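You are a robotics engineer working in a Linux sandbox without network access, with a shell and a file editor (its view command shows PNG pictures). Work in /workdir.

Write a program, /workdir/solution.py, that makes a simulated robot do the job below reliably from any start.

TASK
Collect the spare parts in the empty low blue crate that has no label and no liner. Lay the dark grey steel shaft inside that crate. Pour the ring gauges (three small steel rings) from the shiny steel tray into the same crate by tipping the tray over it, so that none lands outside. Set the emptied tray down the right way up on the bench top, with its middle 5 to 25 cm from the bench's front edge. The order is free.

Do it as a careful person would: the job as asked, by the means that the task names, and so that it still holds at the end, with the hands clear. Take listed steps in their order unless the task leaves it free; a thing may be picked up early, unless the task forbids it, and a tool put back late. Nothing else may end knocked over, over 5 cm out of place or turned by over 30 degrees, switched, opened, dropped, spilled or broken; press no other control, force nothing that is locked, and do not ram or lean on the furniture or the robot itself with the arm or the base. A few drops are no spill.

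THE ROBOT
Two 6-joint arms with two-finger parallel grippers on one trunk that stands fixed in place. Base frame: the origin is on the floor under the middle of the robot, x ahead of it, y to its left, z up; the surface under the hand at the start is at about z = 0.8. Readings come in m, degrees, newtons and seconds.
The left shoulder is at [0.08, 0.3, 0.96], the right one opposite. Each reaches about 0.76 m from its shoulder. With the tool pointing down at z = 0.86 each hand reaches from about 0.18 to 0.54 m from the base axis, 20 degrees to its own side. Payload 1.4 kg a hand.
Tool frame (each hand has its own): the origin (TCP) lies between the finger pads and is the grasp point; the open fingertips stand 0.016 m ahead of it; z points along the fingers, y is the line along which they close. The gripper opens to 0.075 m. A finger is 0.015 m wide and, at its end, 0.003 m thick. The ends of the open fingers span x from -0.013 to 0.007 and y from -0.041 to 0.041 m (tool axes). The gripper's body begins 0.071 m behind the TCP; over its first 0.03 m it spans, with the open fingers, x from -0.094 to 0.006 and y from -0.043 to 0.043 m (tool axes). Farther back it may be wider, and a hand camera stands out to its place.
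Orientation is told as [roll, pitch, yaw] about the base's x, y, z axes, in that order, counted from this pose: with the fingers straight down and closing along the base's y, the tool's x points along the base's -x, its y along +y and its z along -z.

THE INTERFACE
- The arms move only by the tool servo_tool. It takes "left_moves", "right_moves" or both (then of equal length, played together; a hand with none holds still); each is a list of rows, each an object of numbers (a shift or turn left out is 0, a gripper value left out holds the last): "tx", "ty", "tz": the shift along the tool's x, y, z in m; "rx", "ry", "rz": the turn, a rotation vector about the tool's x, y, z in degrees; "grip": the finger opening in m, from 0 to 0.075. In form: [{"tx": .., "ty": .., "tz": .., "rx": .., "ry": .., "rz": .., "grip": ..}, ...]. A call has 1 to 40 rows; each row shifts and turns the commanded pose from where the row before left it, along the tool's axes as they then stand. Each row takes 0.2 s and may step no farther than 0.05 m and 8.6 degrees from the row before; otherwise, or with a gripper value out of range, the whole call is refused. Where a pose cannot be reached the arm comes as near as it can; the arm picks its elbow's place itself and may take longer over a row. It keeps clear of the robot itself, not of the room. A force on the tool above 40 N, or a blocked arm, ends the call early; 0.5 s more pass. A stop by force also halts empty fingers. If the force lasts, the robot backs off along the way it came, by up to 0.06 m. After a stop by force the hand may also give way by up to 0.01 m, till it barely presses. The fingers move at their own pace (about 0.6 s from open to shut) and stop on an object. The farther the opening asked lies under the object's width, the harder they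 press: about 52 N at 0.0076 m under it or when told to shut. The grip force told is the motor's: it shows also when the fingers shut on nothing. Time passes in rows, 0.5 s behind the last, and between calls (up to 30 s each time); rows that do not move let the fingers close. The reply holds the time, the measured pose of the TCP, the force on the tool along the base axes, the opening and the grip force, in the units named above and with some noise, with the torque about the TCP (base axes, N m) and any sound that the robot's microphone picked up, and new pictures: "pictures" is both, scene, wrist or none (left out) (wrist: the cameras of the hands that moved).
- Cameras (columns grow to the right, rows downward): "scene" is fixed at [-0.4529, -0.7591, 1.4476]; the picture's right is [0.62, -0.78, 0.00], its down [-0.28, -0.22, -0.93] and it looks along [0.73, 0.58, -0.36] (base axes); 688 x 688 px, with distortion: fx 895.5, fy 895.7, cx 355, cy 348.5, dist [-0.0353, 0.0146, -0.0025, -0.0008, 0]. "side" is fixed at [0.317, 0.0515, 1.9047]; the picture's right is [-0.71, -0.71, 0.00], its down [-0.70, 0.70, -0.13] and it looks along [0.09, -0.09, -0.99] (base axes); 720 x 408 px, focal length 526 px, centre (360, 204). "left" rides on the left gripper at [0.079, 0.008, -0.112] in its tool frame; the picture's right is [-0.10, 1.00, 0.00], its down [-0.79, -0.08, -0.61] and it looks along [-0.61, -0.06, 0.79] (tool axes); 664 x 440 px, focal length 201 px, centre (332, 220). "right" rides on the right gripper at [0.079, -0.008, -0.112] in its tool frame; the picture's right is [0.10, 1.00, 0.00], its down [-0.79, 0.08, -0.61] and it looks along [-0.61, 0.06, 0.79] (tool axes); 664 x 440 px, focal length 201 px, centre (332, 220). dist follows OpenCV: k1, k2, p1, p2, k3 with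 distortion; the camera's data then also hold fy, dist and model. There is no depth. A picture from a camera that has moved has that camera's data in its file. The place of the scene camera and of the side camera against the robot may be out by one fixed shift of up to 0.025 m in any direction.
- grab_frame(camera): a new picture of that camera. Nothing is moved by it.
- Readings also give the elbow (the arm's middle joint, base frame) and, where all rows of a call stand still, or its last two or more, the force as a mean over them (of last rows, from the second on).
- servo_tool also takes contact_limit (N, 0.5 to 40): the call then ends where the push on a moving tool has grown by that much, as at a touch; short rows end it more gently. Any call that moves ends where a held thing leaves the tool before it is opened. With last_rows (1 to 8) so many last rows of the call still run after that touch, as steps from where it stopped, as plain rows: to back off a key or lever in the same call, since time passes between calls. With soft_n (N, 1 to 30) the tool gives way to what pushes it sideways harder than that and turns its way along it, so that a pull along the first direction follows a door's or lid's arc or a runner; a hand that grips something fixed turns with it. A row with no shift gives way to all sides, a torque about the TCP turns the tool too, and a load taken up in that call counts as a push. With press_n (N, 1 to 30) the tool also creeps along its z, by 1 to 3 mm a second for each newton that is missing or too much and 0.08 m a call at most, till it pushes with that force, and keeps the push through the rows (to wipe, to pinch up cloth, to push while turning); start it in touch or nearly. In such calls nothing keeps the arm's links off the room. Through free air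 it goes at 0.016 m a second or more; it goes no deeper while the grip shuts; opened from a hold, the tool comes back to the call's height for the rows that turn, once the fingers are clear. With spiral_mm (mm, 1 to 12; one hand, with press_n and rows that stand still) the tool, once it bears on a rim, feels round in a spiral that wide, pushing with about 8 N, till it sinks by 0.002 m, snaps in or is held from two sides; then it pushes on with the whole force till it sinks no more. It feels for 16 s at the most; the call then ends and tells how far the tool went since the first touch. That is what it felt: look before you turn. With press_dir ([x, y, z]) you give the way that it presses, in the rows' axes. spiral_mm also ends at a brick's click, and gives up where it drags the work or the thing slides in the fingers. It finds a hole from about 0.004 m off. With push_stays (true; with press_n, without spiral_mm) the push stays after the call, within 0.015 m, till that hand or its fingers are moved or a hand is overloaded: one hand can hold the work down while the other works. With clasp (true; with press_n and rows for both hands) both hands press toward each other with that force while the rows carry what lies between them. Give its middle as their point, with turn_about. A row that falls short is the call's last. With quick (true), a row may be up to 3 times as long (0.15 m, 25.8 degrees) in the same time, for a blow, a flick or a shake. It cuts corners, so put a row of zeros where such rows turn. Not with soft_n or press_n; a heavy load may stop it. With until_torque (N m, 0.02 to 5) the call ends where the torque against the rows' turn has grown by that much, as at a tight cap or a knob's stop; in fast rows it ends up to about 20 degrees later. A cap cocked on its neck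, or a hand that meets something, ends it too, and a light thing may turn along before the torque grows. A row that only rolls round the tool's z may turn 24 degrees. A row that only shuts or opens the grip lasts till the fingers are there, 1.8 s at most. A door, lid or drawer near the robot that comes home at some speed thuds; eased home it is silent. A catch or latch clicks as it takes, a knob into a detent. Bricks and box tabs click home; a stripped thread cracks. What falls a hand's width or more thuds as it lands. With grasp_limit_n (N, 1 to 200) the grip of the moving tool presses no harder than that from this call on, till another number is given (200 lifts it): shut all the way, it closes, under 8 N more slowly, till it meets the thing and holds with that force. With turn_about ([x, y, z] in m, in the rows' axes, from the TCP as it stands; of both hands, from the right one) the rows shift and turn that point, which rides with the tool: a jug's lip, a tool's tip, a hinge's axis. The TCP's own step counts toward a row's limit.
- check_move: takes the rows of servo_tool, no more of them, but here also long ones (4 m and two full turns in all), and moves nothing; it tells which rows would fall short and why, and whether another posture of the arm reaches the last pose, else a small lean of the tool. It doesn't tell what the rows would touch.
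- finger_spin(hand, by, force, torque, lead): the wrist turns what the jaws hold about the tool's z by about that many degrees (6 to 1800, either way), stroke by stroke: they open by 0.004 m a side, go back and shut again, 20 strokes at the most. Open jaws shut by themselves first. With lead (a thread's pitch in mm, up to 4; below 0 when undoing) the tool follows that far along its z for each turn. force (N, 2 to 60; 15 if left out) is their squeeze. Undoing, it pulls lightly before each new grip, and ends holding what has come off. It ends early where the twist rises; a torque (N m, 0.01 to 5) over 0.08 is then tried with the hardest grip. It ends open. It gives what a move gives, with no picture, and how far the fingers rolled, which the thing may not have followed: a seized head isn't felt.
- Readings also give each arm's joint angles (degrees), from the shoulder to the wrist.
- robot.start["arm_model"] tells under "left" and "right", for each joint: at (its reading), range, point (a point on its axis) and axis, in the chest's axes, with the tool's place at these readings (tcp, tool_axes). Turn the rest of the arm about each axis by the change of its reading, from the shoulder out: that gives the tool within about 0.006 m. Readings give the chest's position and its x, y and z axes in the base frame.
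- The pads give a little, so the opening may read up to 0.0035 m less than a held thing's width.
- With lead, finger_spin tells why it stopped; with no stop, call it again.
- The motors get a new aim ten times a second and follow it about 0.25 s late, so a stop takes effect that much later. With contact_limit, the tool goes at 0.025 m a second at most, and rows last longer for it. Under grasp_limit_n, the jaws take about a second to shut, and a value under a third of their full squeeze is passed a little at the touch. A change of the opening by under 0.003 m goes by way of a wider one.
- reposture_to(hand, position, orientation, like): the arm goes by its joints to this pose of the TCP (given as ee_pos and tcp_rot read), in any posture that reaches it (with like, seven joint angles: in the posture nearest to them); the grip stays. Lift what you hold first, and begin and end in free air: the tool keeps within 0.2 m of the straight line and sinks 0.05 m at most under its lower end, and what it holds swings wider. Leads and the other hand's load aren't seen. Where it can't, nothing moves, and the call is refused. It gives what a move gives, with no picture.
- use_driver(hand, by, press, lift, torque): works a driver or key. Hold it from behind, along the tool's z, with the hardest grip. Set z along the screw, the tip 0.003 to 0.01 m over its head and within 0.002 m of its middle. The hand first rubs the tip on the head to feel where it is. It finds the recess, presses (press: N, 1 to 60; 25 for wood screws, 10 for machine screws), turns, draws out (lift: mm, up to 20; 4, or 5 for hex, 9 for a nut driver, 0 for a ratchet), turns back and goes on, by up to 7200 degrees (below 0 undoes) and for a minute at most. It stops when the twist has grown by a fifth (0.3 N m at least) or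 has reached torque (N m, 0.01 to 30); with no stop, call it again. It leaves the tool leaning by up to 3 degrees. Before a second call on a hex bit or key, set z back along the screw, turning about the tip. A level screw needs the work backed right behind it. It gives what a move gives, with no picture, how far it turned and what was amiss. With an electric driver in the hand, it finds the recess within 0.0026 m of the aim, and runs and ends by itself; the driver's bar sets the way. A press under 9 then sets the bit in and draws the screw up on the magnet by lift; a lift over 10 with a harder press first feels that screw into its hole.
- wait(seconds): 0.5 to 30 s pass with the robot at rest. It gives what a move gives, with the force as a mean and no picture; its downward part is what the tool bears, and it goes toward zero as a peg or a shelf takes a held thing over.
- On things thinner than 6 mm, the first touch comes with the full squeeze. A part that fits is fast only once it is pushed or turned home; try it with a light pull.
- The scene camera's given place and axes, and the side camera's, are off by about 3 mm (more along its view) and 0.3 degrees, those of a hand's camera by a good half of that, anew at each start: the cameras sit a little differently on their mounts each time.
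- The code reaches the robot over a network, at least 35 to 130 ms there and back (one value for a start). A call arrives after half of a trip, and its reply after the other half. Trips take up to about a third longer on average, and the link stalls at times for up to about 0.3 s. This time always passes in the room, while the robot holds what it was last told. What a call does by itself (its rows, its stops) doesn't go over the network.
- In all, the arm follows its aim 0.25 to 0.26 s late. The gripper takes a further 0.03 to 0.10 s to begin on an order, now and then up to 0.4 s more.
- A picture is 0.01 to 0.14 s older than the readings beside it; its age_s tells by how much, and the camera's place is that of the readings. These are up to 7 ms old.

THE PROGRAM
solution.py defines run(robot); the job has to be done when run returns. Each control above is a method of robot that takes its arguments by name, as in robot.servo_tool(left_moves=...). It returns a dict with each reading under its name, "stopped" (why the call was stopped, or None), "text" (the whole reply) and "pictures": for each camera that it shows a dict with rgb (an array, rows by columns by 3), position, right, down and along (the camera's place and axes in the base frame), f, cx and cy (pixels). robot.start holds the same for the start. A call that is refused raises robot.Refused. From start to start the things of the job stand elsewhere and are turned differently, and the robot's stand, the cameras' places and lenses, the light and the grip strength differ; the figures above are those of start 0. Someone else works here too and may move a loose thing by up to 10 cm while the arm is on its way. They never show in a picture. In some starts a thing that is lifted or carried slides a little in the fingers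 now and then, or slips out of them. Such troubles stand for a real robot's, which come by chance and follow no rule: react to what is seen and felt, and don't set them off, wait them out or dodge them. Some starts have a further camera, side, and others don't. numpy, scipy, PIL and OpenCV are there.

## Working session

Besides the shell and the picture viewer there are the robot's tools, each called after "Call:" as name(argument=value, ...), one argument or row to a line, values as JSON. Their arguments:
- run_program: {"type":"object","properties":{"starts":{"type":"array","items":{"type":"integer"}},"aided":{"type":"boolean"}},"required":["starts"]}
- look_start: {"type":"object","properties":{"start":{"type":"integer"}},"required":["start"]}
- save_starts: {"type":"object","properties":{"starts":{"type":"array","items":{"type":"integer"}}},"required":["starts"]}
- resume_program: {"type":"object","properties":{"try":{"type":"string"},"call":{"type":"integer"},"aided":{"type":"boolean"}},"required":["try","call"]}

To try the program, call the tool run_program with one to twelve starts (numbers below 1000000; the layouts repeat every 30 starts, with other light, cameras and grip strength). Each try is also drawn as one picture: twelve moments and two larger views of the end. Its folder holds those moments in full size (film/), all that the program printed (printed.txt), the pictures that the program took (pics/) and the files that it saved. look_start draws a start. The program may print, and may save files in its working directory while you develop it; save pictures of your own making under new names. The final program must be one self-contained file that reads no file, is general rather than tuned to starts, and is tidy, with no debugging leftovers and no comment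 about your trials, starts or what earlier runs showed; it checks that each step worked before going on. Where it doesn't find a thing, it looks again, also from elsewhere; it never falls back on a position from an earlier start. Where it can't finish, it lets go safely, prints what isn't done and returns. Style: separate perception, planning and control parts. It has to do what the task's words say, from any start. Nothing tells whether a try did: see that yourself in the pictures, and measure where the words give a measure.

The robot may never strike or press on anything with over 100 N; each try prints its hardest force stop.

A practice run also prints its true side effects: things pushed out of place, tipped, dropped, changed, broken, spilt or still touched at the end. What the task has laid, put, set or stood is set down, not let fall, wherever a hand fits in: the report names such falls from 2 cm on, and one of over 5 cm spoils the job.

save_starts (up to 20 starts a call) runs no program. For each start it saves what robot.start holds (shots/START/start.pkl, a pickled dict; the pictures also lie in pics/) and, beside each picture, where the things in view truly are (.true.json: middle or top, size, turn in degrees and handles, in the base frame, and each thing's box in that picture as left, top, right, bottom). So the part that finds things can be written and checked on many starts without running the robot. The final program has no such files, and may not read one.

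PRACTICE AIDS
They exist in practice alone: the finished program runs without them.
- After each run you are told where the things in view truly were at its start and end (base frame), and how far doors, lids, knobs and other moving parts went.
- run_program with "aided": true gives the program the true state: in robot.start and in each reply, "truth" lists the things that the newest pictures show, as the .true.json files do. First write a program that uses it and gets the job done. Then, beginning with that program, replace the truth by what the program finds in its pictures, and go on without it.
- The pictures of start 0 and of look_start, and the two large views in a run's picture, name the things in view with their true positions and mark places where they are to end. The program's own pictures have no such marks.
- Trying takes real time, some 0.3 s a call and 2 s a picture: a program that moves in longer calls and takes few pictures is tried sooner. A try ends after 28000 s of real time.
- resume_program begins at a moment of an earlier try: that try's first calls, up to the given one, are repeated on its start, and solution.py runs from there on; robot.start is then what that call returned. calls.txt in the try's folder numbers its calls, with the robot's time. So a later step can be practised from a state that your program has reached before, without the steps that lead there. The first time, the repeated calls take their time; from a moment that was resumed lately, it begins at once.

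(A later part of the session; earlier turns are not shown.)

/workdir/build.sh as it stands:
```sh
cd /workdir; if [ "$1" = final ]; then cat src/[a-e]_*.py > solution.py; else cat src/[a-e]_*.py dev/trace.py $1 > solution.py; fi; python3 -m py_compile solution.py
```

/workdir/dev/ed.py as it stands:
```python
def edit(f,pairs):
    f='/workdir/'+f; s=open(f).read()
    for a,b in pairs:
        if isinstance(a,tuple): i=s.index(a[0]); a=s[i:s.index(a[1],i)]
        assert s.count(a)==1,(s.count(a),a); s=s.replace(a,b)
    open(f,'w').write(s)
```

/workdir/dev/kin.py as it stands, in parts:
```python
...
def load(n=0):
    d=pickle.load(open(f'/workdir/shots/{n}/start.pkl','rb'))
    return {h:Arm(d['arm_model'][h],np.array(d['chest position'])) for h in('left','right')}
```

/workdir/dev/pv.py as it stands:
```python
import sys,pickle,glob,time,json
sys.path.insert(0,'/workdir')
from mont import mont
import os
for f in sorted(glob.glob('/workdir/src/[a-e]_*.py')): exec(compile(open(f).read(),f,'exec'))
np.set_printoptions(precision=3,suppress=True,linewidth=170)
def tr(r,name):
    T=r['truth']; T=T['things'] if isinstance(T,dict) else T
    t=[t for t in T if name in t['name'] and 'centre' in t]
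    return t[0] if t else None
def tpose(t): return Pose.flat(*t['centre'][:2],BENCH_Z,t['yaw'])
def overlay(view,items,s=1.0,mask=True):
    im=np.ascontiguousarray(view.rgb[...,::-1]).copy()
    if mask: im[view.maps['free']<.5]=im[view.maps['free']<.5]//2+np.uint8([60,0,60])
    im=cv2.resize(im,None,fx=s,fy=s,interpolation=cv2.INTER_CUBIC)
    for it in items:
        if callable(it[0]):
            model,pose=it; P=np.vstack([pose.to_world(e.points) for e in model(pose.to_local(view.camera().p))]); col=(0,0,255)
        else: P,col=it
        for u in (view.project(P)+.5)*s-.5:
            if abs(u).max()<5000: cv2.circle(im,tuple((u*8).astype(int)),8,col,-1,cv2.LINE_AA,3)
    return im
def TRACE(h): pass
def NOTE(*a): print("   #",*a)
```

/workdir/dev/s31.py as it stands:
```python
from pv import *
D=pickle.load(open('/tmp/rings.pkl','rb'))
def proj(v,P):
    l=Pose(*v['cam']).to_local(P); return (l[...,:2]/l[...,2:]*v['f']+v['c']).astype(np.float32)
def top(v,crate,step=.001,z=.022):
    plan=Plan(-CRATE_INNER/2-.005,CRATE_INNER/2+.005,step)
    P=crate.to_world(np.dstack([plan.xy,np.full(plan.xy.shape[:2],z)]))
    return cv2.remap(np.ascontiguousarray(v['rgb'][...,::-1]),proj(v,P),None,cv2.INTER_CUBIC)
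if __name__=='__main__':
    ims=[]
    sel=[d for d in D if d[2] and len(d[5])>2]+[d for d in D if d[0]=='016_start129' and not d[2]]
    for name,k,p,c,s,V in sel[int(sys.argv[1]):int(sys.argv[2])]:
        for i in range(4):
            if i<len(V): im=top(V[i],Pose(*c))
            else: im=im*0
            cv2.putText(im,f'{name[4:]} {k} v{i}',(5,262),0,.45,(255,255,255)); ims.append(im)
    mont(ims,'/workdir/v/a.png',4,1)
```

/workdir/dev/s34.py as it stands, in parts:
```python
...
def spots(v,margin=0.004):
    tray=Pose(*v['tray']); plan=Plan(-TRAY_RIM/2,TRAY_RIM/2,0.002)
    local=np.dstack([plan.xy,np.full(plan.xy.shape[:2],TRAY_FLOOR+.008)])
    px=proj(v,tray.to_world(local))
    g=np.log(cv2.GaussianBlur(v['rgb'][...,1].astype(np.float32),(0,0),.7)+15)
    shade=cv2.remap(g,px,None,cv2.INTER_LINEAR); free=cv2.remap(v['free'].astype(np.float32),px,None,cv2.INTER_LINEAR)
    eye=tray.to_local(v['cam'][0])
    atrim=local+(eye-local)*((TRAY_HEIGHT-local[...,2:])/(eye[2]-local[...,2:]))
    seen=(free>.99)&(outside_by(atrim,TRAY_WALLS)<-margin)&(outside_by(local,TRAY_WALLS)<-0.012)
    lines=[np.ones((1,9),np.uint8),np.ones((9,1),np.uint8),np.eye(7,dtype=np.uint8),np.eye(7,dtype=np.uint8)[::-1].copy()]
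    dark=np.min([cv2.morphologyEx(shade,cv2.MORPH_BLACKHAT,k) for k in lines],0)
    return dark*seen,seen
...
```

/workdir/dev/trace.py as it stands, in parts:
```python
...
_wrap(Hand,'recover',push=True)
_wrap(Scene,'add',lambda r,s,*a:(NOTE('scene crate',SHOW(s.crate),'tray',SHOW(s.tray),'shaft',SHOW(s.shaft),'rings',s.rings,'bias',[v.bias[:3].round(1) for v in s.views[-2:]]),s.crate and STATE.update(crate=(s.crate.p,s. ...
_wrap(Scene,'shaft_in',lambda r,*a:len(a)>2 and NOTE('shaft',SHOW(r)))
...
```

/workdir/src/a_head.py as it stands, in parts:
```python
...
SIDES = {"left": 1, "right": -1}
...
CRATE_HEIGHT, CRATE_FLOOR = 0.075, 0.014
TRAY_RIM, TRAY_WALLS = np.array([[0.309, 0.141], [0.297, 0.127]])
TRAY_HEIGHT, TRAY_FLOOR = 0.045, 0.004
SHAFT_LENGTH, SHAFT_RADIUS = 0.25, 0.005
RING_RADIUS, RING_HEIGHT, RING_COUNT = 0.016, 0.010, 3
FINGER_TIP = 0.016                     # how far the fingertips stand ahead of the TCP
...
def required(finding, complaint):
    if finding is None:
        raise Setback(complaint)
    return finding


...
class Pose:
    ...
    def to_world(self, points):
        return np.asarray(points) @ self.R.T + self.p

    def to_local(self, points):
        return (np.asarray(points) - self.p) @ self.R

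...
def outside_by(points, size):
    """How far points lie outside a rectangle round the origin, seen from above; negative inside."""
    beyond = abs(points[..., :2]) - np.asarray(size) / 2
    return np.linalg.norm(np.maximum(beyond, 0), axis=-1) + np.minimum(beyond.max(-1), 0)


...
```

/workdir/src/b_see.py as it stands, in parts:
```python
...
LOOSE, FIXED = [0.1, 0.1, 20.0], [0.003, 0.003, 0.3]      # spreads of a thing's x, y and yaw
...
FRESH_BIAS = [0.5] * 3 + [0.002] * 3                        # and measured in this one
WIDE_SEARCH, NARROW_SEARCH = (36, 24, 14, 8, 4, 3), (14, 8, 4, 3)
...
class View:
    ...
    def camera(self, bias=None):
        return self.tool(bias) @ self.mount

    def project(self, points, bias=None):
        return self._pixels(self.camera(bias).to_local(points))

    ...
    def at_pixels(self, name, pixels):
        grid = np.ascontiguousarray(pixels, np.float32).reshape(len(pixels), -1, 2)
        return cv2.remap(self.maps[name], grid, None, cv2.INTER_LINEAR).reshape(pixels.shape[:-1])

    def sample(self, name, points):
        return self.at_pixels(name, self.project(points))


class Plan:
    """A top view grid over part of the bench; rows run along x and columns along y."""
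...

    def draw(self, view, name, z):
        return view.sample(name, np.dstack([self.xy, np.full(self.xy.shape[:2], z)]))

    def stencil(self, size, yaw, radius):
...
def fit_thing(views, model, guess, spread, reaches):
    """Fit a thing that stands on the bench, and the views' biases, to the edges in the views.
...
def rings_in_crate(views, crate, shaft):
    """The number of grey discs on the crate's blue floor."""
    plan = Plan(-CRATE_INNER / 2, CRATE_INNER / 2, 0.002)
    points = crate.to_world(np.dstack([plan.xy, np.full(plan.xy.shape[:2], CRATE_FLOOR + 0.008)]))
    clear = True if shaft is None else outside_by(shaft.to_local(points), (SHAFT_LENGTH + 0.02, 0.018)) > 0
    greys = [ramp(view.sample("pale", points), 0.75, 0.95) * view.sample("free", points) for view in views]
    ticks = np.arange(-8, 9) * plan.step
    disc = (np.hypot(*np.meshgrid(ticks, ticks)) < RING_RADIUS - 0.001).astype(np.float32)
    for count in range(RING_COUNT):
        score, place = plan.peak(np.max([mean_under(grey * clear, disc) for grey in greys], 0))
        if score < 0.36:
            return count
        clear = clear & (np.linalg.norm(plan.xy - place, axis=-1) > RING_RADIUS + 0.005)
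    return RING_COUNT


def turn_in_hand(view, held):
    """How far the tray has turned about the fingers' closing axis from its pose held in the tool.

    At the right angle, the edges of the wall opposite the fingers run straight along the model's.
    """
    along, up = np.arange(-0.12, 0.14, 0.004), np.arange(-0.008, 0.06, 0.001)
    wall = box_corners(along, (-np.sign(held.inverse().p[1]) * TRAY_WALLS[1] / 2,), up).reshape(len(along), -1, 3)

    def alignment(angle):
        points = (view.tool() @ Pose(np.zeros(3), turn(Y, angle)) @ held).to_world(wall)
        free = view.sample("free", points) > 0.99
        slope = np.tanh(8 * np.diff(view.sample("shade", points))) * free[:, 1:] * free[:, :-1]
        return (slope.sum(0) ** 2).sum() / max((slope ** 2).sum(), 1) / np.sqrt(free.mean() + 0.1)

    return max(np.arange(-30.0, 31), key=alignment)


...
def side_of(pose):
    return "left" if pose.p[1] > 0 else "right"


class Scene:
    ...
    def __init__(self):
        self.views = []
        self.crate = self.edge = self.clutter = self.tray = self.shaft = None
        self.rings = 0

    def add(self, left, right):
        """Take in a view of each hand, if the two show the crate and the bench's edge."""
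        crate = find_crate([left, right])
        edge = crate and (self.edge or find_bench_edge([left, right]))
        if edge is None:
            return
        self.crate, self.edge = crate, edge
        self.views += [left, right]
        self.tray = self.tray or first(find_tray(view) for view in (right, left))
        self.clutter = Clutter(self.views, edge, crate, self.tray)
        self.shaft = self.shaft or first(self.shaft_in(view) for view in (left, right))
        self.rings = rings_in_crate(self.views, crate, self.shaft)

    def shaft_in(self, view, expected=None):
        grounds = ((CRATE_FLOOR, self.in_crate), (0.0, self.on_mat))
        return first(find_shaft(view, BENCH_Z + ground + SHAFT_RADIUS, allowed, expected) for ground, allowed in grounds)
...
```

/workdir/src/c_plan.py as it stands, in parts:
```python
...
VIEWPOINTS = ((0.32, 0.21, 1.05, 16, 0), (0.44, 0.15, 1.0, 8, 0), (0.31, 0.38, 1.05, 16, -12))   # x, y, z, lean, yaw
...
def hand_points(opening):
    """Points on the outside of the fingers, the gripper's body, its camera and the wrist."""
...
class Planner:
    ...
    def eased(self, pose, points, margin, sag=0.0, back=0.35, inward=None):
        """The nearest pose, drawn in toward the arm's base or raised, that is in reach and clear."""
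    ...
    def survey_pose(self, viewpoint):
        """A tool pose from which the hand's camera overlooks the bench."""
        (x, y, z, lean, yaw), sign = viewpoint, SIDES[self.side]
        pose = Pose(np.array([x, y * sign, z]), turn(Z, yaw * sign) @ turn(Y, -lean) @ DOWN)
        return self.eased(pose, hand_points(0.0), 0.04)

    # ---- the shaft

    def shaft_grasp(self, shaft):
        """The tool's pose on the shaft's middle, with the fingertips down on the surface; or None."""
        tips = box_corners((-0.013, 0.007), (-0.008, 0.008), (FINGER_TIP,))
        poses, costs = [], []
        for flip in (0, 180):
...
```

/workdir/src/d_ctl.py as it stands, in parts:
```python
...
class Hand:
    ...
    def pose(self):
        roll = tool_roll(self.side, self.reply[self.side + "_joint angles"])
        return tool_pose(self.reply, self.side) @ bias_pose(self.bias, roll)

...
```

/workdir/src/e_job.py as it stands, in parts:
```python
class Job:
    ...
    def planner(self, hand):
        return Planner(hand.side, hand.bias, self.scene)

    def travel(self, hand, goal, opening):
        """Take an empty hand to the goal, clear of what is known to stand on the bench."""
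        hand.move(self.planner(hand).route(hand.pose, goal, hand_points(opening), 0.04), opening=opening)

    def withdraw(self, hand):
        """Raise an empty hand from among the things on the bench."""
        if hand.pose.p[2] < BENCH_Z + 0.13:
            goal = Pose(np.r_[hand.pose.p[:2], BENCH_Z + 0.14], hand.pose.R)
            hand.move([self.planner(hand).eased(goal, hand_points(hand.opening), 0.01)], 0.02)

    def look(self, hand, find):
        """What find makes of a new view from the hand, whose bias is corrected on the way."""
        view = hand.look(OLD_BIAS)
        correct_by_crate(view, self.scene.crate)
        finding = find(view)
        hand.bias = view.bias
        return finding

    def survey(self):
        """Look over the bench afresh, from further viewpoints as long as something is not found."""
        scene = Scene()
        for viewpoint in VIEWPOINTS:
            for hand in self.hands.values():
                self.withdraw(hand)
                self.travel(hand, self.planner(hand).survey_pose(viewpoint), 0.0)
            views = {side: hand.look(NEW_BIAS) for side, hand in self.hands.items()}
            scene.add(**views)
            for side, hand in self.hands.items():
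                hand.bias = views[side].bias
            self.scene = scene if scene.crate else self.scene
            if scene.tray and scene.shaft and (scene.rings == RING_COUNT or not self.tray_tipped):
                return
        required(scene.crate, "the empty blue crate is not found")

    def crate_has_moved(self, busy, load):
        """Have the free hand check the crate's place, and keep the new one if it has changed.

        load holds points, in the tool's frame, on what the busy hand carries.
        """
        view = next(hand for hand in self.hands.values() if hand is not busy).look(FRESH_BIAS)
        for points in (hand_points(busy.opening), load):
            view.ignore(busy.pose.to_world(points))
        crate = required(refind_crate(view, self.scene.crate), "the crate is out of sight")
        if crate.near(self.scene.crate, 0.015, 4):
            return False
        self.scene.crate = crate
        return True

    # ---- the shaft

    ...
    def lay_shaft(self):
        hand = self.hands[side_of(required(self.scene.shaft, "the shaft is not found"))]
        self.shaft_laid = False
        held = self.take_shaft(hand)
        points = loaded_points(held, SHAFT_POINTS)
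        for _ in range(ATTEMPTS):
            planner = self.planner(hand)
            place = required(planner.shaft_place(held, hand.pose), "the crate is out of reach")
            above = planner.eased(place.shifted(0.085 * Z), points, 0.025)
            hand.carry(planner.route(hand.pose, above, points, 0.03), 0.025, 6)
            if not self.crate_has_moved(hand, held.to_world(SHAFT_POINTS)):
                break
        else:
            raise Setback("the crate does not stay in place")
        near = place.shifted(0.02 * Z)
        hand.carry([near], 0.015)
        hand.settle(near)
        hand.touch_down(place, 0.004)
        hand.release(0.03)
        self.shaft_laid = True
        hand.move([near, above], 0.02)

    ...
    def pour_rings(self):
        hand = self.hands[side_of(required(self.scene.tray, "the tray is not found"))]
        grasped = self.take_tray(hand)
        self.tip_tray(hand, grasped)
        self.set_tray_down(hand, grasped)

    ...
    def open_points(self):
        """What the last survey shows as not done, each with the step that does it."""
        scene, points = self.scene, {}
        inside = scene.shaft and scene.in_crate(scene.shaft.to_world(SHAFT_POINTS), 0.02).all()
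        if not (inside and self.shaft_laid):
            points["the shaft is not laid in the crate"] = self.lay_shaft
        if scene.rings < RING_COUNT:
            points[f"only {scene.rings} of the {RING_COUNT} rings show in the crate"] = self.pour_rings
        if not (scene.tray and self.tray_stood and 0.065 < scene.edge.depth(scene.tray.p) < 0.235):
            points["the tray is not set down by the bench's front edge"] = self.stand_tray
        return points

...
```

View /workdir/v/a.png

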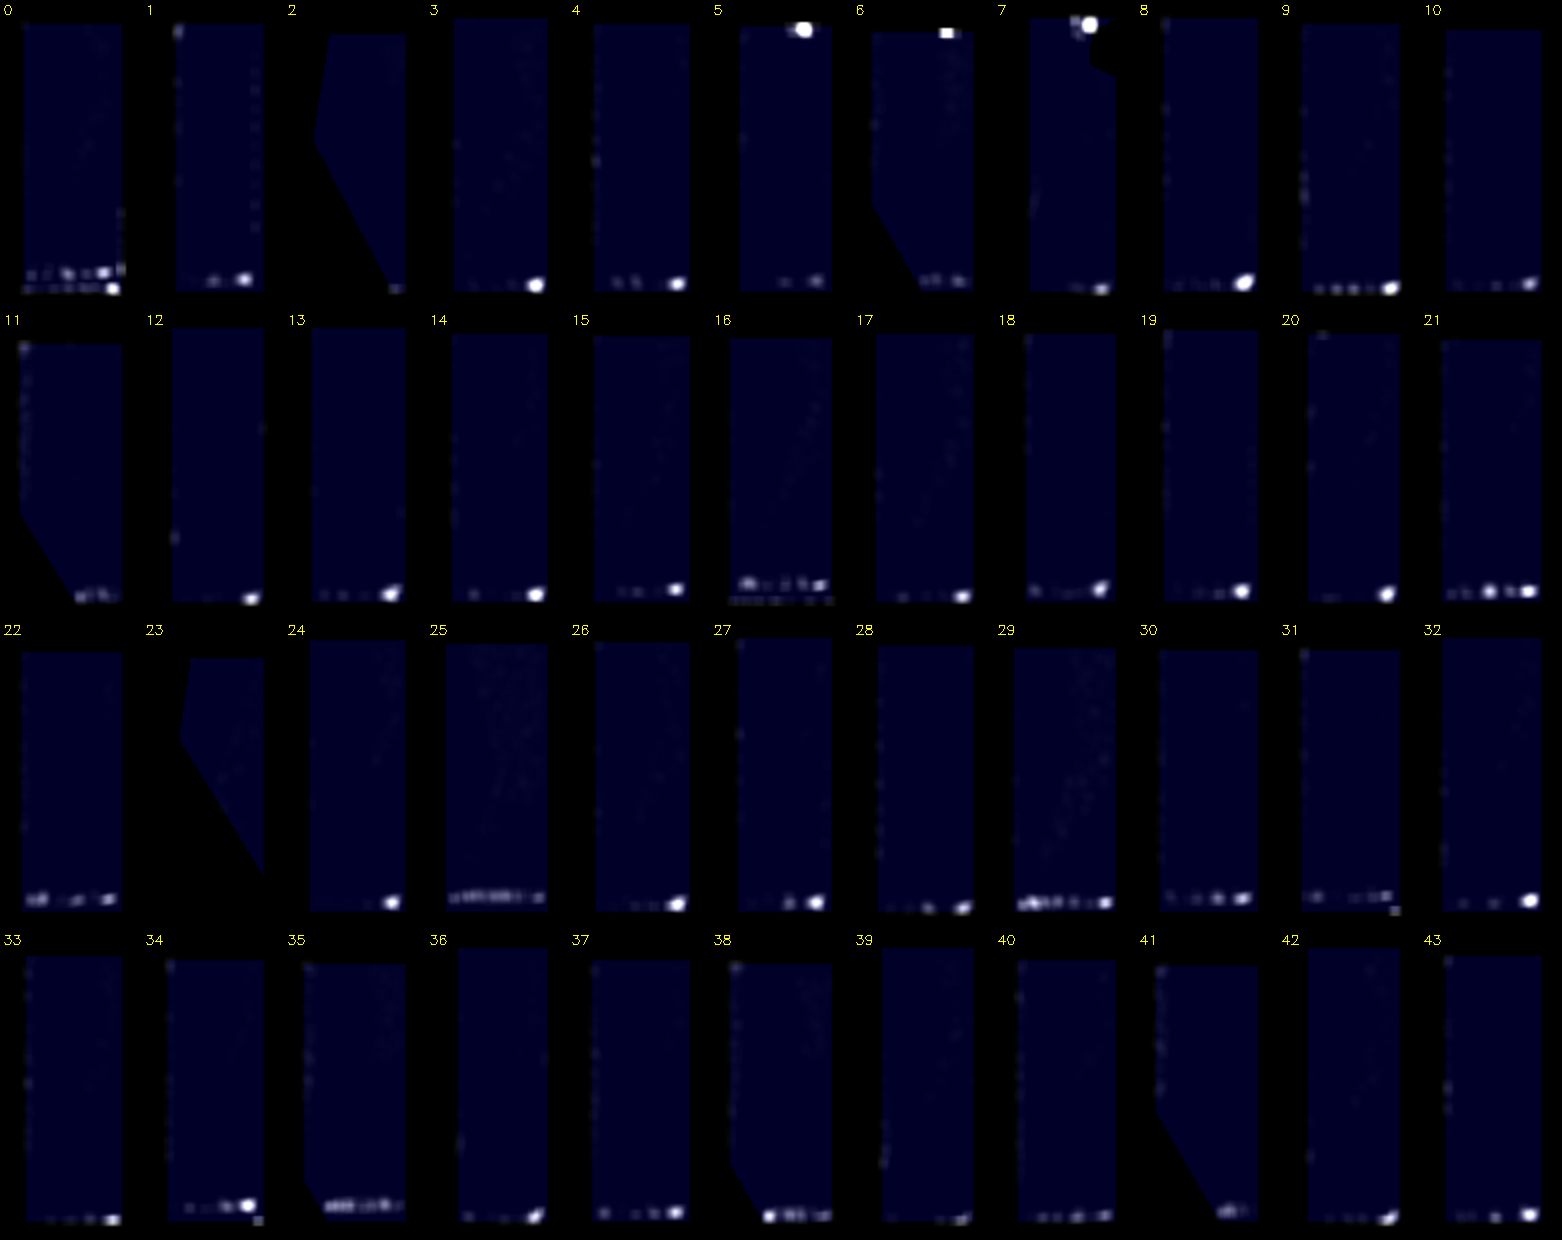

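```bash
cd /workdir/dev; sed -i 's/TRAY_FLOOR+.008/TRAY_FLOOR/; s/outside_by(local,TRAY_WALLS)<-0.012/outside_by(local,TRAY_WALLS)<-float(sys.argv[1])/' s34.py; for m in 0.012 0.016 0.02; do python3 s34.py $m | sed -n '1,7p;13p'; done
```

```text
(True, '009_start92', 2, 0, np.float32(0.16438812)) 0.51
(True, '009_start92', 2, 2, np.float32(0.16384909)) 0.48
(True, '009_start92', 2, 1, np.float32(0.1287611)) 0.55
(True, '015_start138', 2, 0, np.float32(0.06776888)) 0.6
(True, '016_start125', 3, 0, np.float32(0.06272747)) 0.54
(True, '009_start93', 2, 0, np.float32(0.05564131)) 0.56
(True, '013_start126', 5, 0, np.float32(0.043975774)) 0.55
full [0.119 0.125 0.15  0.153 0.163 0.163 0.167 0.168 0.17  0.176 0.179 0.183 0.185 0.189]
(True, '009_start92', 2, 0, np.float32(0.16438812)) 0.48
(True, '009_start92', 2, 2, np.float32(0.13401699)) 0.45
(True, '009_start92', 2, 1, np.float32(0.1287611)) 0.51
(True, '016_start125', 3, 0, np.float32(0.047210407)) 0.51
(True, '009_start100', 2, 0, np.float32(0.031513635)) 0.53
(True, '009_start99', 2, 0, np.float32(0.028755836)) 0.55
(True, '015_start138', 2, 0, np.float32(0.025605792)) 0.56
full [0.119 0.125 0.15  0.153 0.163 0.163 0.167 0.168 0.17  0.176 0.179 0.183 0.185 0.189]
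(True, '009_start92', 2, 0, np.float32(0.16438812)) 0.45
(True, '009_start92', 2, 1, np.float32(0.1287611)) 0.46
(True, '009_start92', 2, 2, np.float32(0.047278002)) 0.41
(True, '009_start100', 2, 0, np.float32(0.024629688)) 0.5
(True, '016_start129', 3, 0, np.float32(0.020450573)) 0.49
(True, '009_start99', 2, 0, np.float32(0.013433933)) 0.49
(True, '016_start124', 3, 0, np.float32(0.012458896)) 0.49
full [0.119 0.125 0.15  0.153 0.163 0.163 0.167 0.168 0.17  0.176 0.179 0.183 0.185 0.189]
```

```bash
cd /workdir/dev; cat > /tmp/e.py <<'E'
from ed import edit
edit('src/b_see.py',[
('''def turn_in_hand(view, held):''','''def ring_in_tray(view, tray):
    """True if the tray's smooth floor shows a spot that is darker than its surroundings every way."""
    fit = fit_thing([view], tray_edges, tray, LOOSE, NARROW_SEARCH)
    if fit.share < 0.8:
        return False
    plan, bias = Plan(-TRAY_RIM / 2, TRAY_RIM / 2, 0.002), fit.biases[0]
    floor, eye = plan.points(TRAY_FLOOR), fit.pose.to_local(view.camera(bias).p)
    pixels = view.project(fit.pose.to_world(floor), bias)
    sight = floor + (eye - floor) * (TRAY_HEIGHT - TRAY_FLOOR) / (eye[2] - TRAY_FLOOR)
    seen = ((view.at_pixels("free", pixels) > 0.99) & (outside_by(sight, TRAY_WALLS) < -0.004)
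            & (outside_by(floor, TRAY_WALLS) < -RING_RADIUS))
    shade = view.at_pixels("shade", pixels)
    dark = np.min([cv2.morphologyEx(shade, cv2.MORPH_BLACKHAT, line.astype(np.uint8))
                   for line in (np.ones((1, 9)), np.ones((9, 1)), np.eye(7), np.eye(7)[::-1])], 0)
    return cv2.blur(dark * seen, (5, 5)).max() > 0.075


def turn_in_hand(view, held):'''),
('''    def draw(self, view, name, z):
        return view.sample(name, np.dstack([self.xy, np.full(self.xy.shape[:2], z)]))
''','''    def points(self, z):
        return np.dstack([self.xy, np.full(self.xy.shape[:2], z)])

    def draw(self, view, name, z):
        return view.sample(name, self.points(z))
'''),
('crate.to_world(np.dstack([plan.xy, np.full(plan.xy.shape[:2], CRATE_FLOOR + 0.008)]))','crate.to_world(plan.points(CRATE_FLOOR + 0.008))'),
('''        self.rings = 0

''','''        self.rings, self.tray_loaded = 0, False        # how many rings show in the crate, and if any in the tray

'''),
('''        self.rings = rings_in_crate(self.views, crate, self.shaft)
''','''        self.rings = rings_in_crate(self.views, crate, self.shaft)
        if self.tray and not self.tray_loaded:
            self.tray_loaded = ring_in_tray(left if side_of(self.tray) == "left" else right, self.tray)
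'''),
])
edit('src/e_job.py',[
('''        if scene.rings < RING_COUNT:
            points[f"only {scene.rings} of the {RING_COUNT} rings show in the crate"] = self.pour_rings
''','''        if scene.tray_loaded or not self.tray_tipped:
            points["the rings are not all poured from the tray"] = self.pour_rings
        elif scene.rings < RING_COUNT:
            points[f"only {scene.rings} of the {RING_COUNT} poured rings can be made out in the crate"] = None
'''),
('''each with the step that does it."""''','''each with the step that does it, if there is one."""'''),
])
edit('src/a_head.py',[('RING_RADIUS, RING_HEIGHT, RING_COUNT = 0.016, 0.010, 3','RING_RADIUS, RING_COUNT = 0.016, 3')])
edit('dev/trace.py',[("'rings',s.rings,","'rings',s.rings,s.tray_loaded,")])
E
PYTHONPATH=. python3 /tmp/e.py; cut -c1-230 ../runs/016_start129/trace.txt | sed -n '1,95p'
```

```text
# >> survey
t=1.3 l p=[0.396 0.301 0.934] z=[-0.01 -0.01 -1.  ] lag=[-1  0 -6] F=[-1.1, 0.3, -2.9] op=0.075 q=[0, 25, 84, 71, 90, 0]  
t=3.1 l p=[0.322 0.209 1.05 ] z=[ 0.28 -0.01 -0.96] lag=[ 3 -1 -6] F=[0.0, 1.6, -2.4] op=0.0001 q=[19, -2, 90, 77, 95, 18]  
t=4.2 r p=[ 0.396 -0.301  0.934] z=[-0.01 -0.01 -1.  ] lag=[-2  0 -6] F=[-2.8, -0.9, -3.2] op=0.0751 q=[0, 25, 85, 71, 90, 0]  
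t=6.0 r p=[ 0.32  -0.21   1.052] z=[ 0.28  0.01 -0.96] lag=[ 0  0 -4] F=[-0.4, -1.1, -3.5] op=0.0 q=[19, -2, 90, 77, 95, 18]  
t=6.8 l p=[0.322 0.209 1.05 ] z=[ 0.28 -0.01 -0.96] lag=[ 3 -1 -6] F=[-0.2, 0.3, -1.0] op=0.0001 q=[19, -2, 90, 77, 95, 18]  
t=7.6 r p=[ 0.32  -0.21   1.052] z=[ 0.28  0.01 -0.96] lag=[ 0  0 -4] F=[0.1, -0.3, -2.2] op=0.0 q=[19, -2, 90, 77, 95, 18]  
# scene crate [ 0.413 -0.05   0.8  ]/-1.3 tray [ 0.396 -0.369  0.8  ]/-0.3 shaft [0.368 0.239 0.805]/-3.2 rings 0 bias [array([ 2. ,  2.1, -1.9]), array([-0.2, -0. , -0.3])]
# >> lay_shaft
# >> take_shaft
# shaft_grasp [0.365 0.24  0.816]/176.8
t=17.5 l p=[0.365 0.239 0.893] z=[ 0.01  0.01 -1.  ] lag=[-1  0  0] F=[-6.1, 1.2, -1.2] op=0.0359 q=[12, 18, 103, 56, 93, 7]  
t=18.3 l p=[0.365 0.24  0.893] z=[ 0.01  0.01 -1.  ] lag=[-1  1  0] F=[-2.1, 0.0, 0.3] op=0.0359 q=[12, 18, 103, 56, 93, 7]  
# crate confirmed [ 1.8  2.2 -1.7] [ 4. -3. -4.]
# shaft [0.37  0.24  0.805]/-2.8
t=23.1 l p=[0.368 0.239 0.844] z=[ 0.01  0.   -1.  ] lag=[0 0 4] F=[-3.6, -0.2, 1.2] op=0.0359 q=[11, 24, 108, 46, 92, 6]  
t=24.7 l p=[0.368 0.24  0.819] z=[ 0. -0. -1.] lag=[2 0 7] F=[2.4, -0.7, 4.3] op=0.0359 q=[11, 27, 110, 41, 92, 6]  
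t=25.6 l p=[0.368 0.24  0.819] z=[ 0. -0. -1.] lag=[ 2  0 13] F=[0.3, 0.2, 8.1] op=0.0362 q=[11, 27, 110, 41, 92, 6]  
t=27.0 l p=[0.369 0.239 0.819] z=[ 0.01 -0.01 -1.  ] lag=[ 3 -2 13] F=[0.1, -0.6, 7.5] op=0.009 q=[11, 27, 110, 41, 91, 6]  
t=28.1 l p=[0.362 0.241 0.829] z=[-0.03 -0.   -1.  ] lag=[-5  0 -9] F=[-2.8, -0.4, -2.1] op=0.009 q=[10, 27, 108, 45, 91, 6]  
t=29.7 l p=[0.366 0.24  0.912] z=[ 0.01 -0.   -1.  ] lag=[-2  0 -7] F=[-2.8, -1.2, -3.8] op=0.009 q=[11, 18, 99, 60, 92, 6]  
# shaft_place [ 0.353 -0.046  0.83 ]/88.7
t=31.8 l p=[0.363 0.183 0.931] z=[ 0.02 -0.01 -1.  ] lag=[-1  1 -2] F=[-4.4, 1.6, -3.4] op=0.009 q=[22, 20, 92, 64, 92, 0]  
t=32.9 l p=[0.361 0.126 0.927] z=[ 0.01 -0.01 -1.  ] lag=[ 0  1 -2] F=[-0.3, 0.5, -0.8] op=0.009 q=[32, 25, 86, 66, 92, -9]  
# TEST DROP left [0.361 0.126 0.927]
t=34.5 l p=[0.361 0.126 0.928] z=[ 0.01 -0.01 -1.  ] lag=[ 0  2 -1] F=[-2.8, 0.7, -1.6] op=0.0 q=[32, 25, 86, 66, 92, -9]  
t=35.3 l p=[0.361 0.126 0.928] z=[ 0.01 -0.01 -1.  ] lag=[ 0  2 -1] F=[-3.1, 1.4, -0.1] op=0.0 q=[32, 25, 86, 66, 92, -9]  
# SETBACK in lay_shaft the left hand has lost what it held
# >> recover
t=36.3 l p=[0.361 0.126 0.928] z=[ 0.01 -0.01 -1.  ] lag=[ 0  2 -1] F=[-2.8, 1.2, -1.4] op=0.0 q=[32, 25, 86, 66, 92, -9]  
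# reposture
t=37.1 l p=[0.362 0.126 0.928] z=[ 0.01 -0.01 -1.  ] lag=[0 0 0] F=[-0.1, -0.4, -0.7] op=0.0 q=[32, 25, 86, 66, 92, -9]  
# >> recover
t=38.2 r p=[ 0.32  -0.208  1.053] z=[ 0.28  0.02 -0.96] lag=[ 1  0 -2] F=[0.4, -1.3, -1.1] op=0.0 q=[19, -2, 89, 77, 95, 18]  
# reposture
t=39.0 r p=[ 0.32  -0.208  1.053] z=[ 0.28  0.02 -0.96] lag=[0 0 0] F=[0.1, -0.9, -0.7] op=0.0 q=[19, -2, 89, 77, 95, 18]  
# >> survey
t=39.8 l p=[0.36  0.126 0.936] z=[ 0. -0. -1.] lag=[-1  0 -4] F=[-2.3, 0.7, -3.0] op=0.0 q=[32, 25, 84, 68, 92, -9]  
t=41.8 l p=[0.32  0.208 1.05 ] z=[ 0.27 -0.01 -0.96] lag=[ 0 -2 -3] F=[0.3, -1.3, -2.3] op=0.0 q=[20, -3, 91, 74, 97, 17]  
t=42.7 r p=[ 0.321 -0.209  1.053] z=[ 0.28  0.01 -0.96] lag=[1 1 3] F=[0.7, -0.2, 1.7] op=0.0 q=[19, -2, 89, 77, 95, 19]  
t=43.5 l p=[0.32  0.208 1.05 ] z=[ 0.27 -0.01 -0.96] lag=[ 0 -2 -3] F=[-0.1, -0.9, -0.6] op=0.0 q=[20, -3, 91, 74, 97, 17]  
t=44.3 r p=[ 0.321 -0.209  1.053] z=[ 0.28  0.01 -0.96] lag=[1 1 3] F=[0.6, 0.0, 0.1] op=0.0 q=[19, -2, 89, 77, 95, 19]  
# scene crate [ 0.41  -0.048  0.8  ]/-0.4 tray [ 0.398 -0.367  0.8  ]/0.6 shaft [0.32  0.094 0.819]/-22.0 rings 2 bias [array([ 1.9,  2.6, -2.4]), array([-0.6, -0.1, -1.1])]
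# >> lay_shaft
# >> take_shaft
# shaft_grasp [0.317 0.094 0.831]/158.0
t=53.6 l p=[0.316 0.093 0.914] z=[ 0.04  0.08 -1.  ] lag=[-1  4  0] F=[-2.7, 2.9, -0.7] op=0.0358 q=[40, 23, 92, 64, 97, 16]  
t=54.4 l p=[0.316 0.093 0.914] z=[ 0.04  0.08 -1.  ] lag=[-1  3  0] F=[-2.8, 3.0, -1.2] op=0.0358 q=[40, 23, 92, 64, 97, 16]  
# crate confirmed [ 1.4  2.4 -2.8] [ 9. -5. -4.]
# shaft [0.324 0.117 0.819]/-30.3
# shaft_grasp [0.32  0.115 0.832]/149.7
t=57.2 l p=[0.312 0.097 0.91 ] z=[ 0.14  0.21 -0.97] lag=[0 1 2] F=[-4.8, 5.5, -0.8] op=0.0358 q=[44, 25, 92, 64, 106, 11]  
t=58.1 l p=[0.312 0.096 0.91 ] z=[ 0.14  0.21 -0.97] lag=[0 0 1] F=[-1.5, 2.9, -0.3] op=0.0358 q=[44, 25, 92, 64, 106, 11]  
# crate confirmed [ 1.   2.4 -2.7] [11. -7. -5.]
# shaft [0.325 0.118 0.819]/-30.9
t=61.3 l p=[0.316 0.108 0.858] z=[ 0.14  0.22 -0.97] lag=[-1 -3  4] F=[-2.9, 0.8, 1.6] op=0.0358 q=[42, 28, 100, 52, 106, 8]  
t=62.1 l p=[0.318 0.111 0.855] z=[ 0.13  0.22 -0.97] lag=[ 0 -2  4] F=[-1.3, -0.1, 1.7] op=0.0358 q=[42, 28, 100, 52, 106, 8]  
t=63.5 l p=[0.322 0.11  0.839] z=[ 0.15  0.21 -0.97] lag=[  2 -10  12] F=[0.2, -2.9, 6.2] op=0.0357 q=[42, 30, 102, 48, 106, 8]  
t=64.4 l p=[0.322 0.11  0.839] z=[ 0.15  0.21 -0.97] lag=[  2 -10  19] F=[0.6, -4.4, 11.4] op=0.0357 q=[42, 30, 102, 48, 106, 8]  
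t=65.8 l p=[0.323 0.108 0.835] z=[ 0.15  0.2  -0.97] lag=[  3 -11  15] F=[-0.1, -3.1, 8.5] op=0.006 q=[41, 30, 102, 47, 105, 7]  
t=66.9 l p=[0.314 0.112 0.843] z=[ 0.12  0.23 -0.97] lag=[-3 -1 -8] F=[4.0, -2.5, -3.6] op=0.006 q=[42, 30, 101, 51, 106, 8]  
t=68.5 l p=[0.308 0.102 0.933] z=[ 0.12  0.23 -0.97] lag=[ -3   1 -10] F=[-0.2, 1.3, -3.4] op=0.006 q=[44, 24, 88, 70, 106, 10]  
# shaft_place [ 0.349 -0.044  0.832]/89.6
t=70.2 l p=[0.324 0.056 0.936] z=[ 0.14  0.15 -0.98] lag=[ 0  3 -2] F=[-5.9, 6.5, -3.7] op=0.006 q=[48, 31, 76, 71, 103, -5]  
t=71.6 l p=[0.335 0.006 0.923] z=[ 0.11  0.08 -0.99] lag=[ 0  4 -2] F=[-4.4, 6.9, -4.2] op=0.006 q=[52, 40, 66, 72, 99, -22]  
t=72.9 l p=[ 0.349 -0.045  0.917] z=[ 0.08 -0.   -1.  ] lag=[ 1  3 -1] F=[-7.4, 11.1, -4.9] op=0.006 q=[54, 50, 49, 76, 95, -39]  
t=73.7 r p=[ 0.32  -0.208  1.051] z=[ 0.28  0.01 -0.96] lag=[0 1 2] F=[0.0, 0.4, 0.0] op=0.0 q=[19, -2, 90, 77, 95, 19]  
# crate [ 0.41  -0.048  0.8  ]/-0.4
t=76.5 l p=[ 0.348 -0.046  0.855] z=[ 0.09 -0.01 -1.  ] lag=[0 2 2] F=[1.4, -1.5, 0.9] op=0.006 q=[54, 50, 63, 62, 95, -39]  
t=77.9 l p=[ 0.352 -0.051  0.838] z=[ 0.11 -0.03 -0.99] lag=[ 3 -5 12] F=[3.1, -3.9, 5.0] op=0.006 q=[55, 50, 66, 57, 95, -39]  
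t=78.9 l p=[ 0.352 -0.051  0.838] z=[ 0.11 -0.03 -0.99] lag=[ 3 -5 19] F=[2.0, -3.6, 7.6] op=0.006 q=[55, 50, 66, 56, 95, -39]  
t=80.3 l p=[ 0.36  -0.052  0.84 ] z=[ 0.14 -0.03 -0.99] lag=[11 -6 21] F=[1.6, -0.5, 5.0] op=0.0297 q=[54, 50, 66, 55, 96, -39]  
t=82.0 l p=[ 0.352 -0.044  0.911] z=[ 0.09  0.01 -1.  ] lag=[ 3  2 -5] F=[-2.6, 6.0, -2.6] op=0.0301 q=[54, 50, 50, 75, 96, -39]  
# >> survey
t=83.0 l p=[ 0.352 -0.044  0.926] z=[ 0.09  0.01 -1.  ] lag=[  3   2 -18] F=[-2.4, 3.5, -2.5] op=0.0301 q=[54, 50, 46, 79, 96, -39]  left hand out of reach, approached as far as the arm can: row 2 (row 2: the arm would meet the ot
# SETBACK in survey a move of the left hand ended badly (out of reach)
# >> recover
t=84.1 l p=[ 0.352 -0.044  0.926] z=[ 0.09  0.01 -1.  ] lag=[  3   2 -18] F=[-1.9, 4.1, -2.7] op=0.0301 q=[54, 50, 46, 79, 96, -39]  
# reposture
t=84.9 l p=[ 0.352 -0.043  0.927] z=[ 0.09  0.01 -1.  ] lag=[1 1 0] F=[1.1, -0.2, 1.2] op=0.0301 q=[54, 50, 46, 79, 96, -39]  
# >> recover
t=85.9 r p=[ 0.32  -0.208  1.051] z=[ 0.28  0.01 -0.96] lag=[0 1 1] F=[0.3, -0.2, 0.3] op=0.0 q=[19, -2, 90, 77, 95, 19]  
# reposture
t=86.7 r p=[ 0.32  -0.208  1.051] z=[ 0.28  0.01 -0.96] lag=[0 0 0] F=[-0.4, -0.5, 0.4] op=0.0 q=[19, -2, 90, 77, 95, 19]  
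# >> survey
t=87.5 l p=[ 0.352 -0.043  0.93 ] z=[ 0.1   0.01 -1.  ] lag=[  0   1 -10] F=[-5.6, 8.6, -2.6] op=0.0301 q=[54, 50, 45, 80, 96, -39]  left hand out of reach, approached as far as the arm can: row 1 (row 1: the arm would meet the ot
# SETBACK in survey a move of the left hand ended badly (out of reach)
# >> recover
t=88.6 l p=[ 0.352 -0.043  0.93 ] z=[ 0.09  0.01 -1.  ] lag=[  0   0 -10] F=[-3.0, 5.0, -2.4] op=0.0301 q=[54, 50, 45, 80, 96, -39]  
# reposture
t=89.4 l p=[ 0.352 -0.043  0.93 ] z=[ 0.09  0.01 -1.  ] lag=[0 0 0] F=[0.8, -1.7, 0.0] op=0.0301 q=[54, 50, 45, 80, 96, -39]  
# >> recover
t=90.4 r p=[ 0.32  -0.208  1.051] z=[ 0.28  0.01 -0.96] lag=[0 0 0] F=[0.7, -0.2, 0.5] op=0.0 q=[19, -2, 90, 77, 95, 19]  
# reposture
t=91.2 r p=[ 0.32  -0.208  1.051] z=[ 0.28  0.01 -0.96] lag=[0 0 0] F=[0.3, 0.2, 1.0] op=0.0 q=[19, -2, 90, 77, 95, 19]  
```

```bash
cd /workdir/dev; cat > /tmp/e.py <<'E'
from ed import edit
edit('src/c_plan.py',[
('''        return self.eased(pose, hand_points(0.0), 0.04)

''','''        return self.eased(pose, hand_points(0.0), 0.04)

    def waiting_pose(self):
        """A tool pose that keeps the crate in view and leaves the room over it to the other arm."""
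        x, y, *rest = VIEWPOINTS[0]
        return self.survey_pose((x, max(y, SIDES[self.side] * self.scene.crate.p[1] + 0.27), *rest))

'''),
])
edit('src/e_job.py',[
('''            for hand in self.hands.values():
                self.withdraw(hand)
''','''            for hand in sorted(self.hands.values(), key=lambda hand: SIDES[hand.side] * hand.pose.p[1]):
                self.withdraw(hand)
'''),
('''    def crate_has_moved(self, busy, load):
        """Have the free hand check the crate's place, and keep the new one if it has changed.

        load holds points, in the tool's frame, on what the busy hand carries.
        """
        view = next(hand for hand in self.hands.values() if hand is not busy).look(FRESH_BIAS)
''','''    def make_room_for(self, busy):
        free = self.other(busy)
        self.travel(free, self.planner(free).waiting_pose(), 0.0)

    def crate_has_moved(self, busy, load):
        """Have the free hand check the crate's place, and keep the new one if it has changed.

        load holds points, in the tool's frame, on what the busy hand carries.
        """
        view = self.other(busy).look(FRESH_BIAS)
'''),
('''        self.scene.crate = crate
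        return True
''','''        self.scene.crate = crate
        self.make_room_for(busy)
        return True
'''),
('''    def travel(self, hand, goal, opening):''','''    def other(self, hand):
        return next(other for other in self.hands.values() if other is not hand)

    def hand_for(self, thing, name):
        """The hand on the thing's side; the other one makes room for it."""
        hand = self.hands[side_of(required(thing, f"the {name} is not found"))]
        self.make_room_for(hand)
        return hand

    def travel(self, hand, goal, opening):'''),
('''self.hands[side_of(required(self.scene.shaft, "the shaft is not found"))]''','self.hand_for(self.scene.shaft, "shaft")'),
('''        hand = self.hands[side_of(required(self.scene.tray, "the tray is not found"))]
        grasped''','''        hand = self.hand_for(self.scene.tray, "tray")
        grasped'''),
('''self.hands[side_of(required(self.scene.tray, "the tray is not found"))]''','self.hand_for(self.scene.tray, "tray")'),
])
E
PYTHONPATH=. python3 /tmp/e.py; cd ..; sh build.sh; python3 - <<'E'
import json,glob
for s in range(20):
    f=glob.glob(f'/workdir/shots/{s}/pics/*scene*.true.json')
    if not f: print(s,'none'); continue
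    T=json.load(open(f[0])); T=T['things'] if isinstance(T,dict) else T
    print(s,[(t['name'][:14],[round(x,2) for x in t['centre'][:2]]) for t in T if 'centre' in t and any(k in t['name'] for k in('shaft','crate'))])
E
```

```text
0 [('dark steel sha', [0.45, 0.32]), ('empty low crat', [0.47, 0.05]), ('steel shaft', [0.72, 0.35]), ('steel shaft', [0.73, 0.35])]
1 [('dark steel sha', [0.49, 0.4]), ('empty low crat', [0.47, 0.0]), ('steel shaft', [0.75, -0.06])]
2 [('dark steel sha', [0.47, 0.4]), ('empty low crat', [0.53, 0.0])]
3 [('dark steel sha', [0.43, 0.4]), ('empty low crat', [0.47, 0.05]), ('steel shaft', [0.68, 0.35]), ('steel shaft', [0.69, 0.35]), ('steel shaft', [0.7, 0.35]), ('steel shaft', [0.71, 0.35])]
4 [('dark steel sha', [0.46, 0.29]), ('empty low crat', [0.47, 0.0]), ('steel shaft', [0.75, -0.06])]
5 [('dark steel sha', [0.42, 0.27]), ('empty low crat', [0.47, -0.05]), ('steel shaft', [0.71, 0.25]), ('steel shaft', [0.72, 0.25]), ('steel shaft', [0.73, 0.25]), ('steel shaft', [0.74, 0.25])]
6 [('dark steel sha', [0.54, 0.42]), ('empty low crat', [0.47, 0.05])]
7 [('dark steel sha', [0.47, 0.36]), ('empty low crat', [0.47, 0.0]), ('steel shaft', [0.73, 0.3]), ('steel shaft', [0.74, 0.3])]
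8 [('dark steel sha', [0.47, 0.3]), ('empty low crat', [0.47, 0.0]), ('steel shaft', [0.75, -0.06])]
9 [('dark steel sha', [0.37, 0.24]), ('empty low crat', [0.42, -0.05]), ('steel shaft', [0.65, 0.25]), ('steel shaft', [0.66, 0.25]), ('steel shaft', [0.67, 0.25]), ('steel shaft', [0.68, 0.25]), ('steel shaft', [0.69, 0.25])]
10 [('dark steel sha', [0.49, 0.39]), ('empty low crat', [0.47, 0.0]), ('steel shaft', [0.75, -0.06])]
11 [('dark steel sha', [0.51, 0.34]), ('empty low crat', [0.53, 0.0])]
12 [('dark steel sha', [0.49, 0.34]), ('empty low crat', [0.47, 0.0]), ('steel shaft', [0.75, -0.06])]
13 [('dark steel sha', [0.35, 0.29]), ('empty low crat', [0.42, -0.05]), ('steel shaft', [0.65, 0.25]), ('steel shaft', [0.66, 0.25]), ('steel shaft', [0.67, 0.25]), ('steel shaft', [0.68, 0.25]), ('steel shaft', [0.69, 0.25])]
14 [('dark steel sha', [0.42, 0.19]), ('empty low crat', [0.47, -0.05]), ('steel shaft', [0.66, 0.25]), ('steel shaft', [0.67, 0.25]), ('steel shaft', [0.69, 0.25]), ('steel shaft', [0.7, 0.25]), ('steel shaft', [0.71, 0.25])]
15 [('dark steel sha', [0.48, 0.28]), ('empty low crat', [0.47, -0.05]), ('steel shaft', [0.72, 0.25]), ('steel shaft', [0.73, 0.25]), ('steel shaft', [0.74, 0.25])]
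16 [('dark steel sha', [0.44, 0.31]), ('empty low crat', [0.47, 0.0]), ('steel shaft', [0.75, -0.06])]
17 [('dark steel sha', [0.4, 0.31]), ('empty low crat', [0.47, -0.05]), ('steel shaft', [0.73, 0.25]), ('steel shaft', [0.74, 0.25])]
18 [('dark steel sha', [0.42, 0.39]), ('empty low crat', [0.42, 0.05]), ('steel shaft', [0.6, 0.35]), ('steel shaft', [0.61, 0.35]), ('steel shaft', [0.62, 0.35]), ('steel shaft', [0.64, 0.35])]
19 [('dark steel sha', [0.48, 0.39]), ('empty low crat', [0.47, 0.0]), ('steel shaft', [0.68, 0.3]), ('steel shaft', [0.69, 0.3]), ('steel shaft', [0.7, 0.3]), ('steel shaft', [0.71, 0.3])]
```

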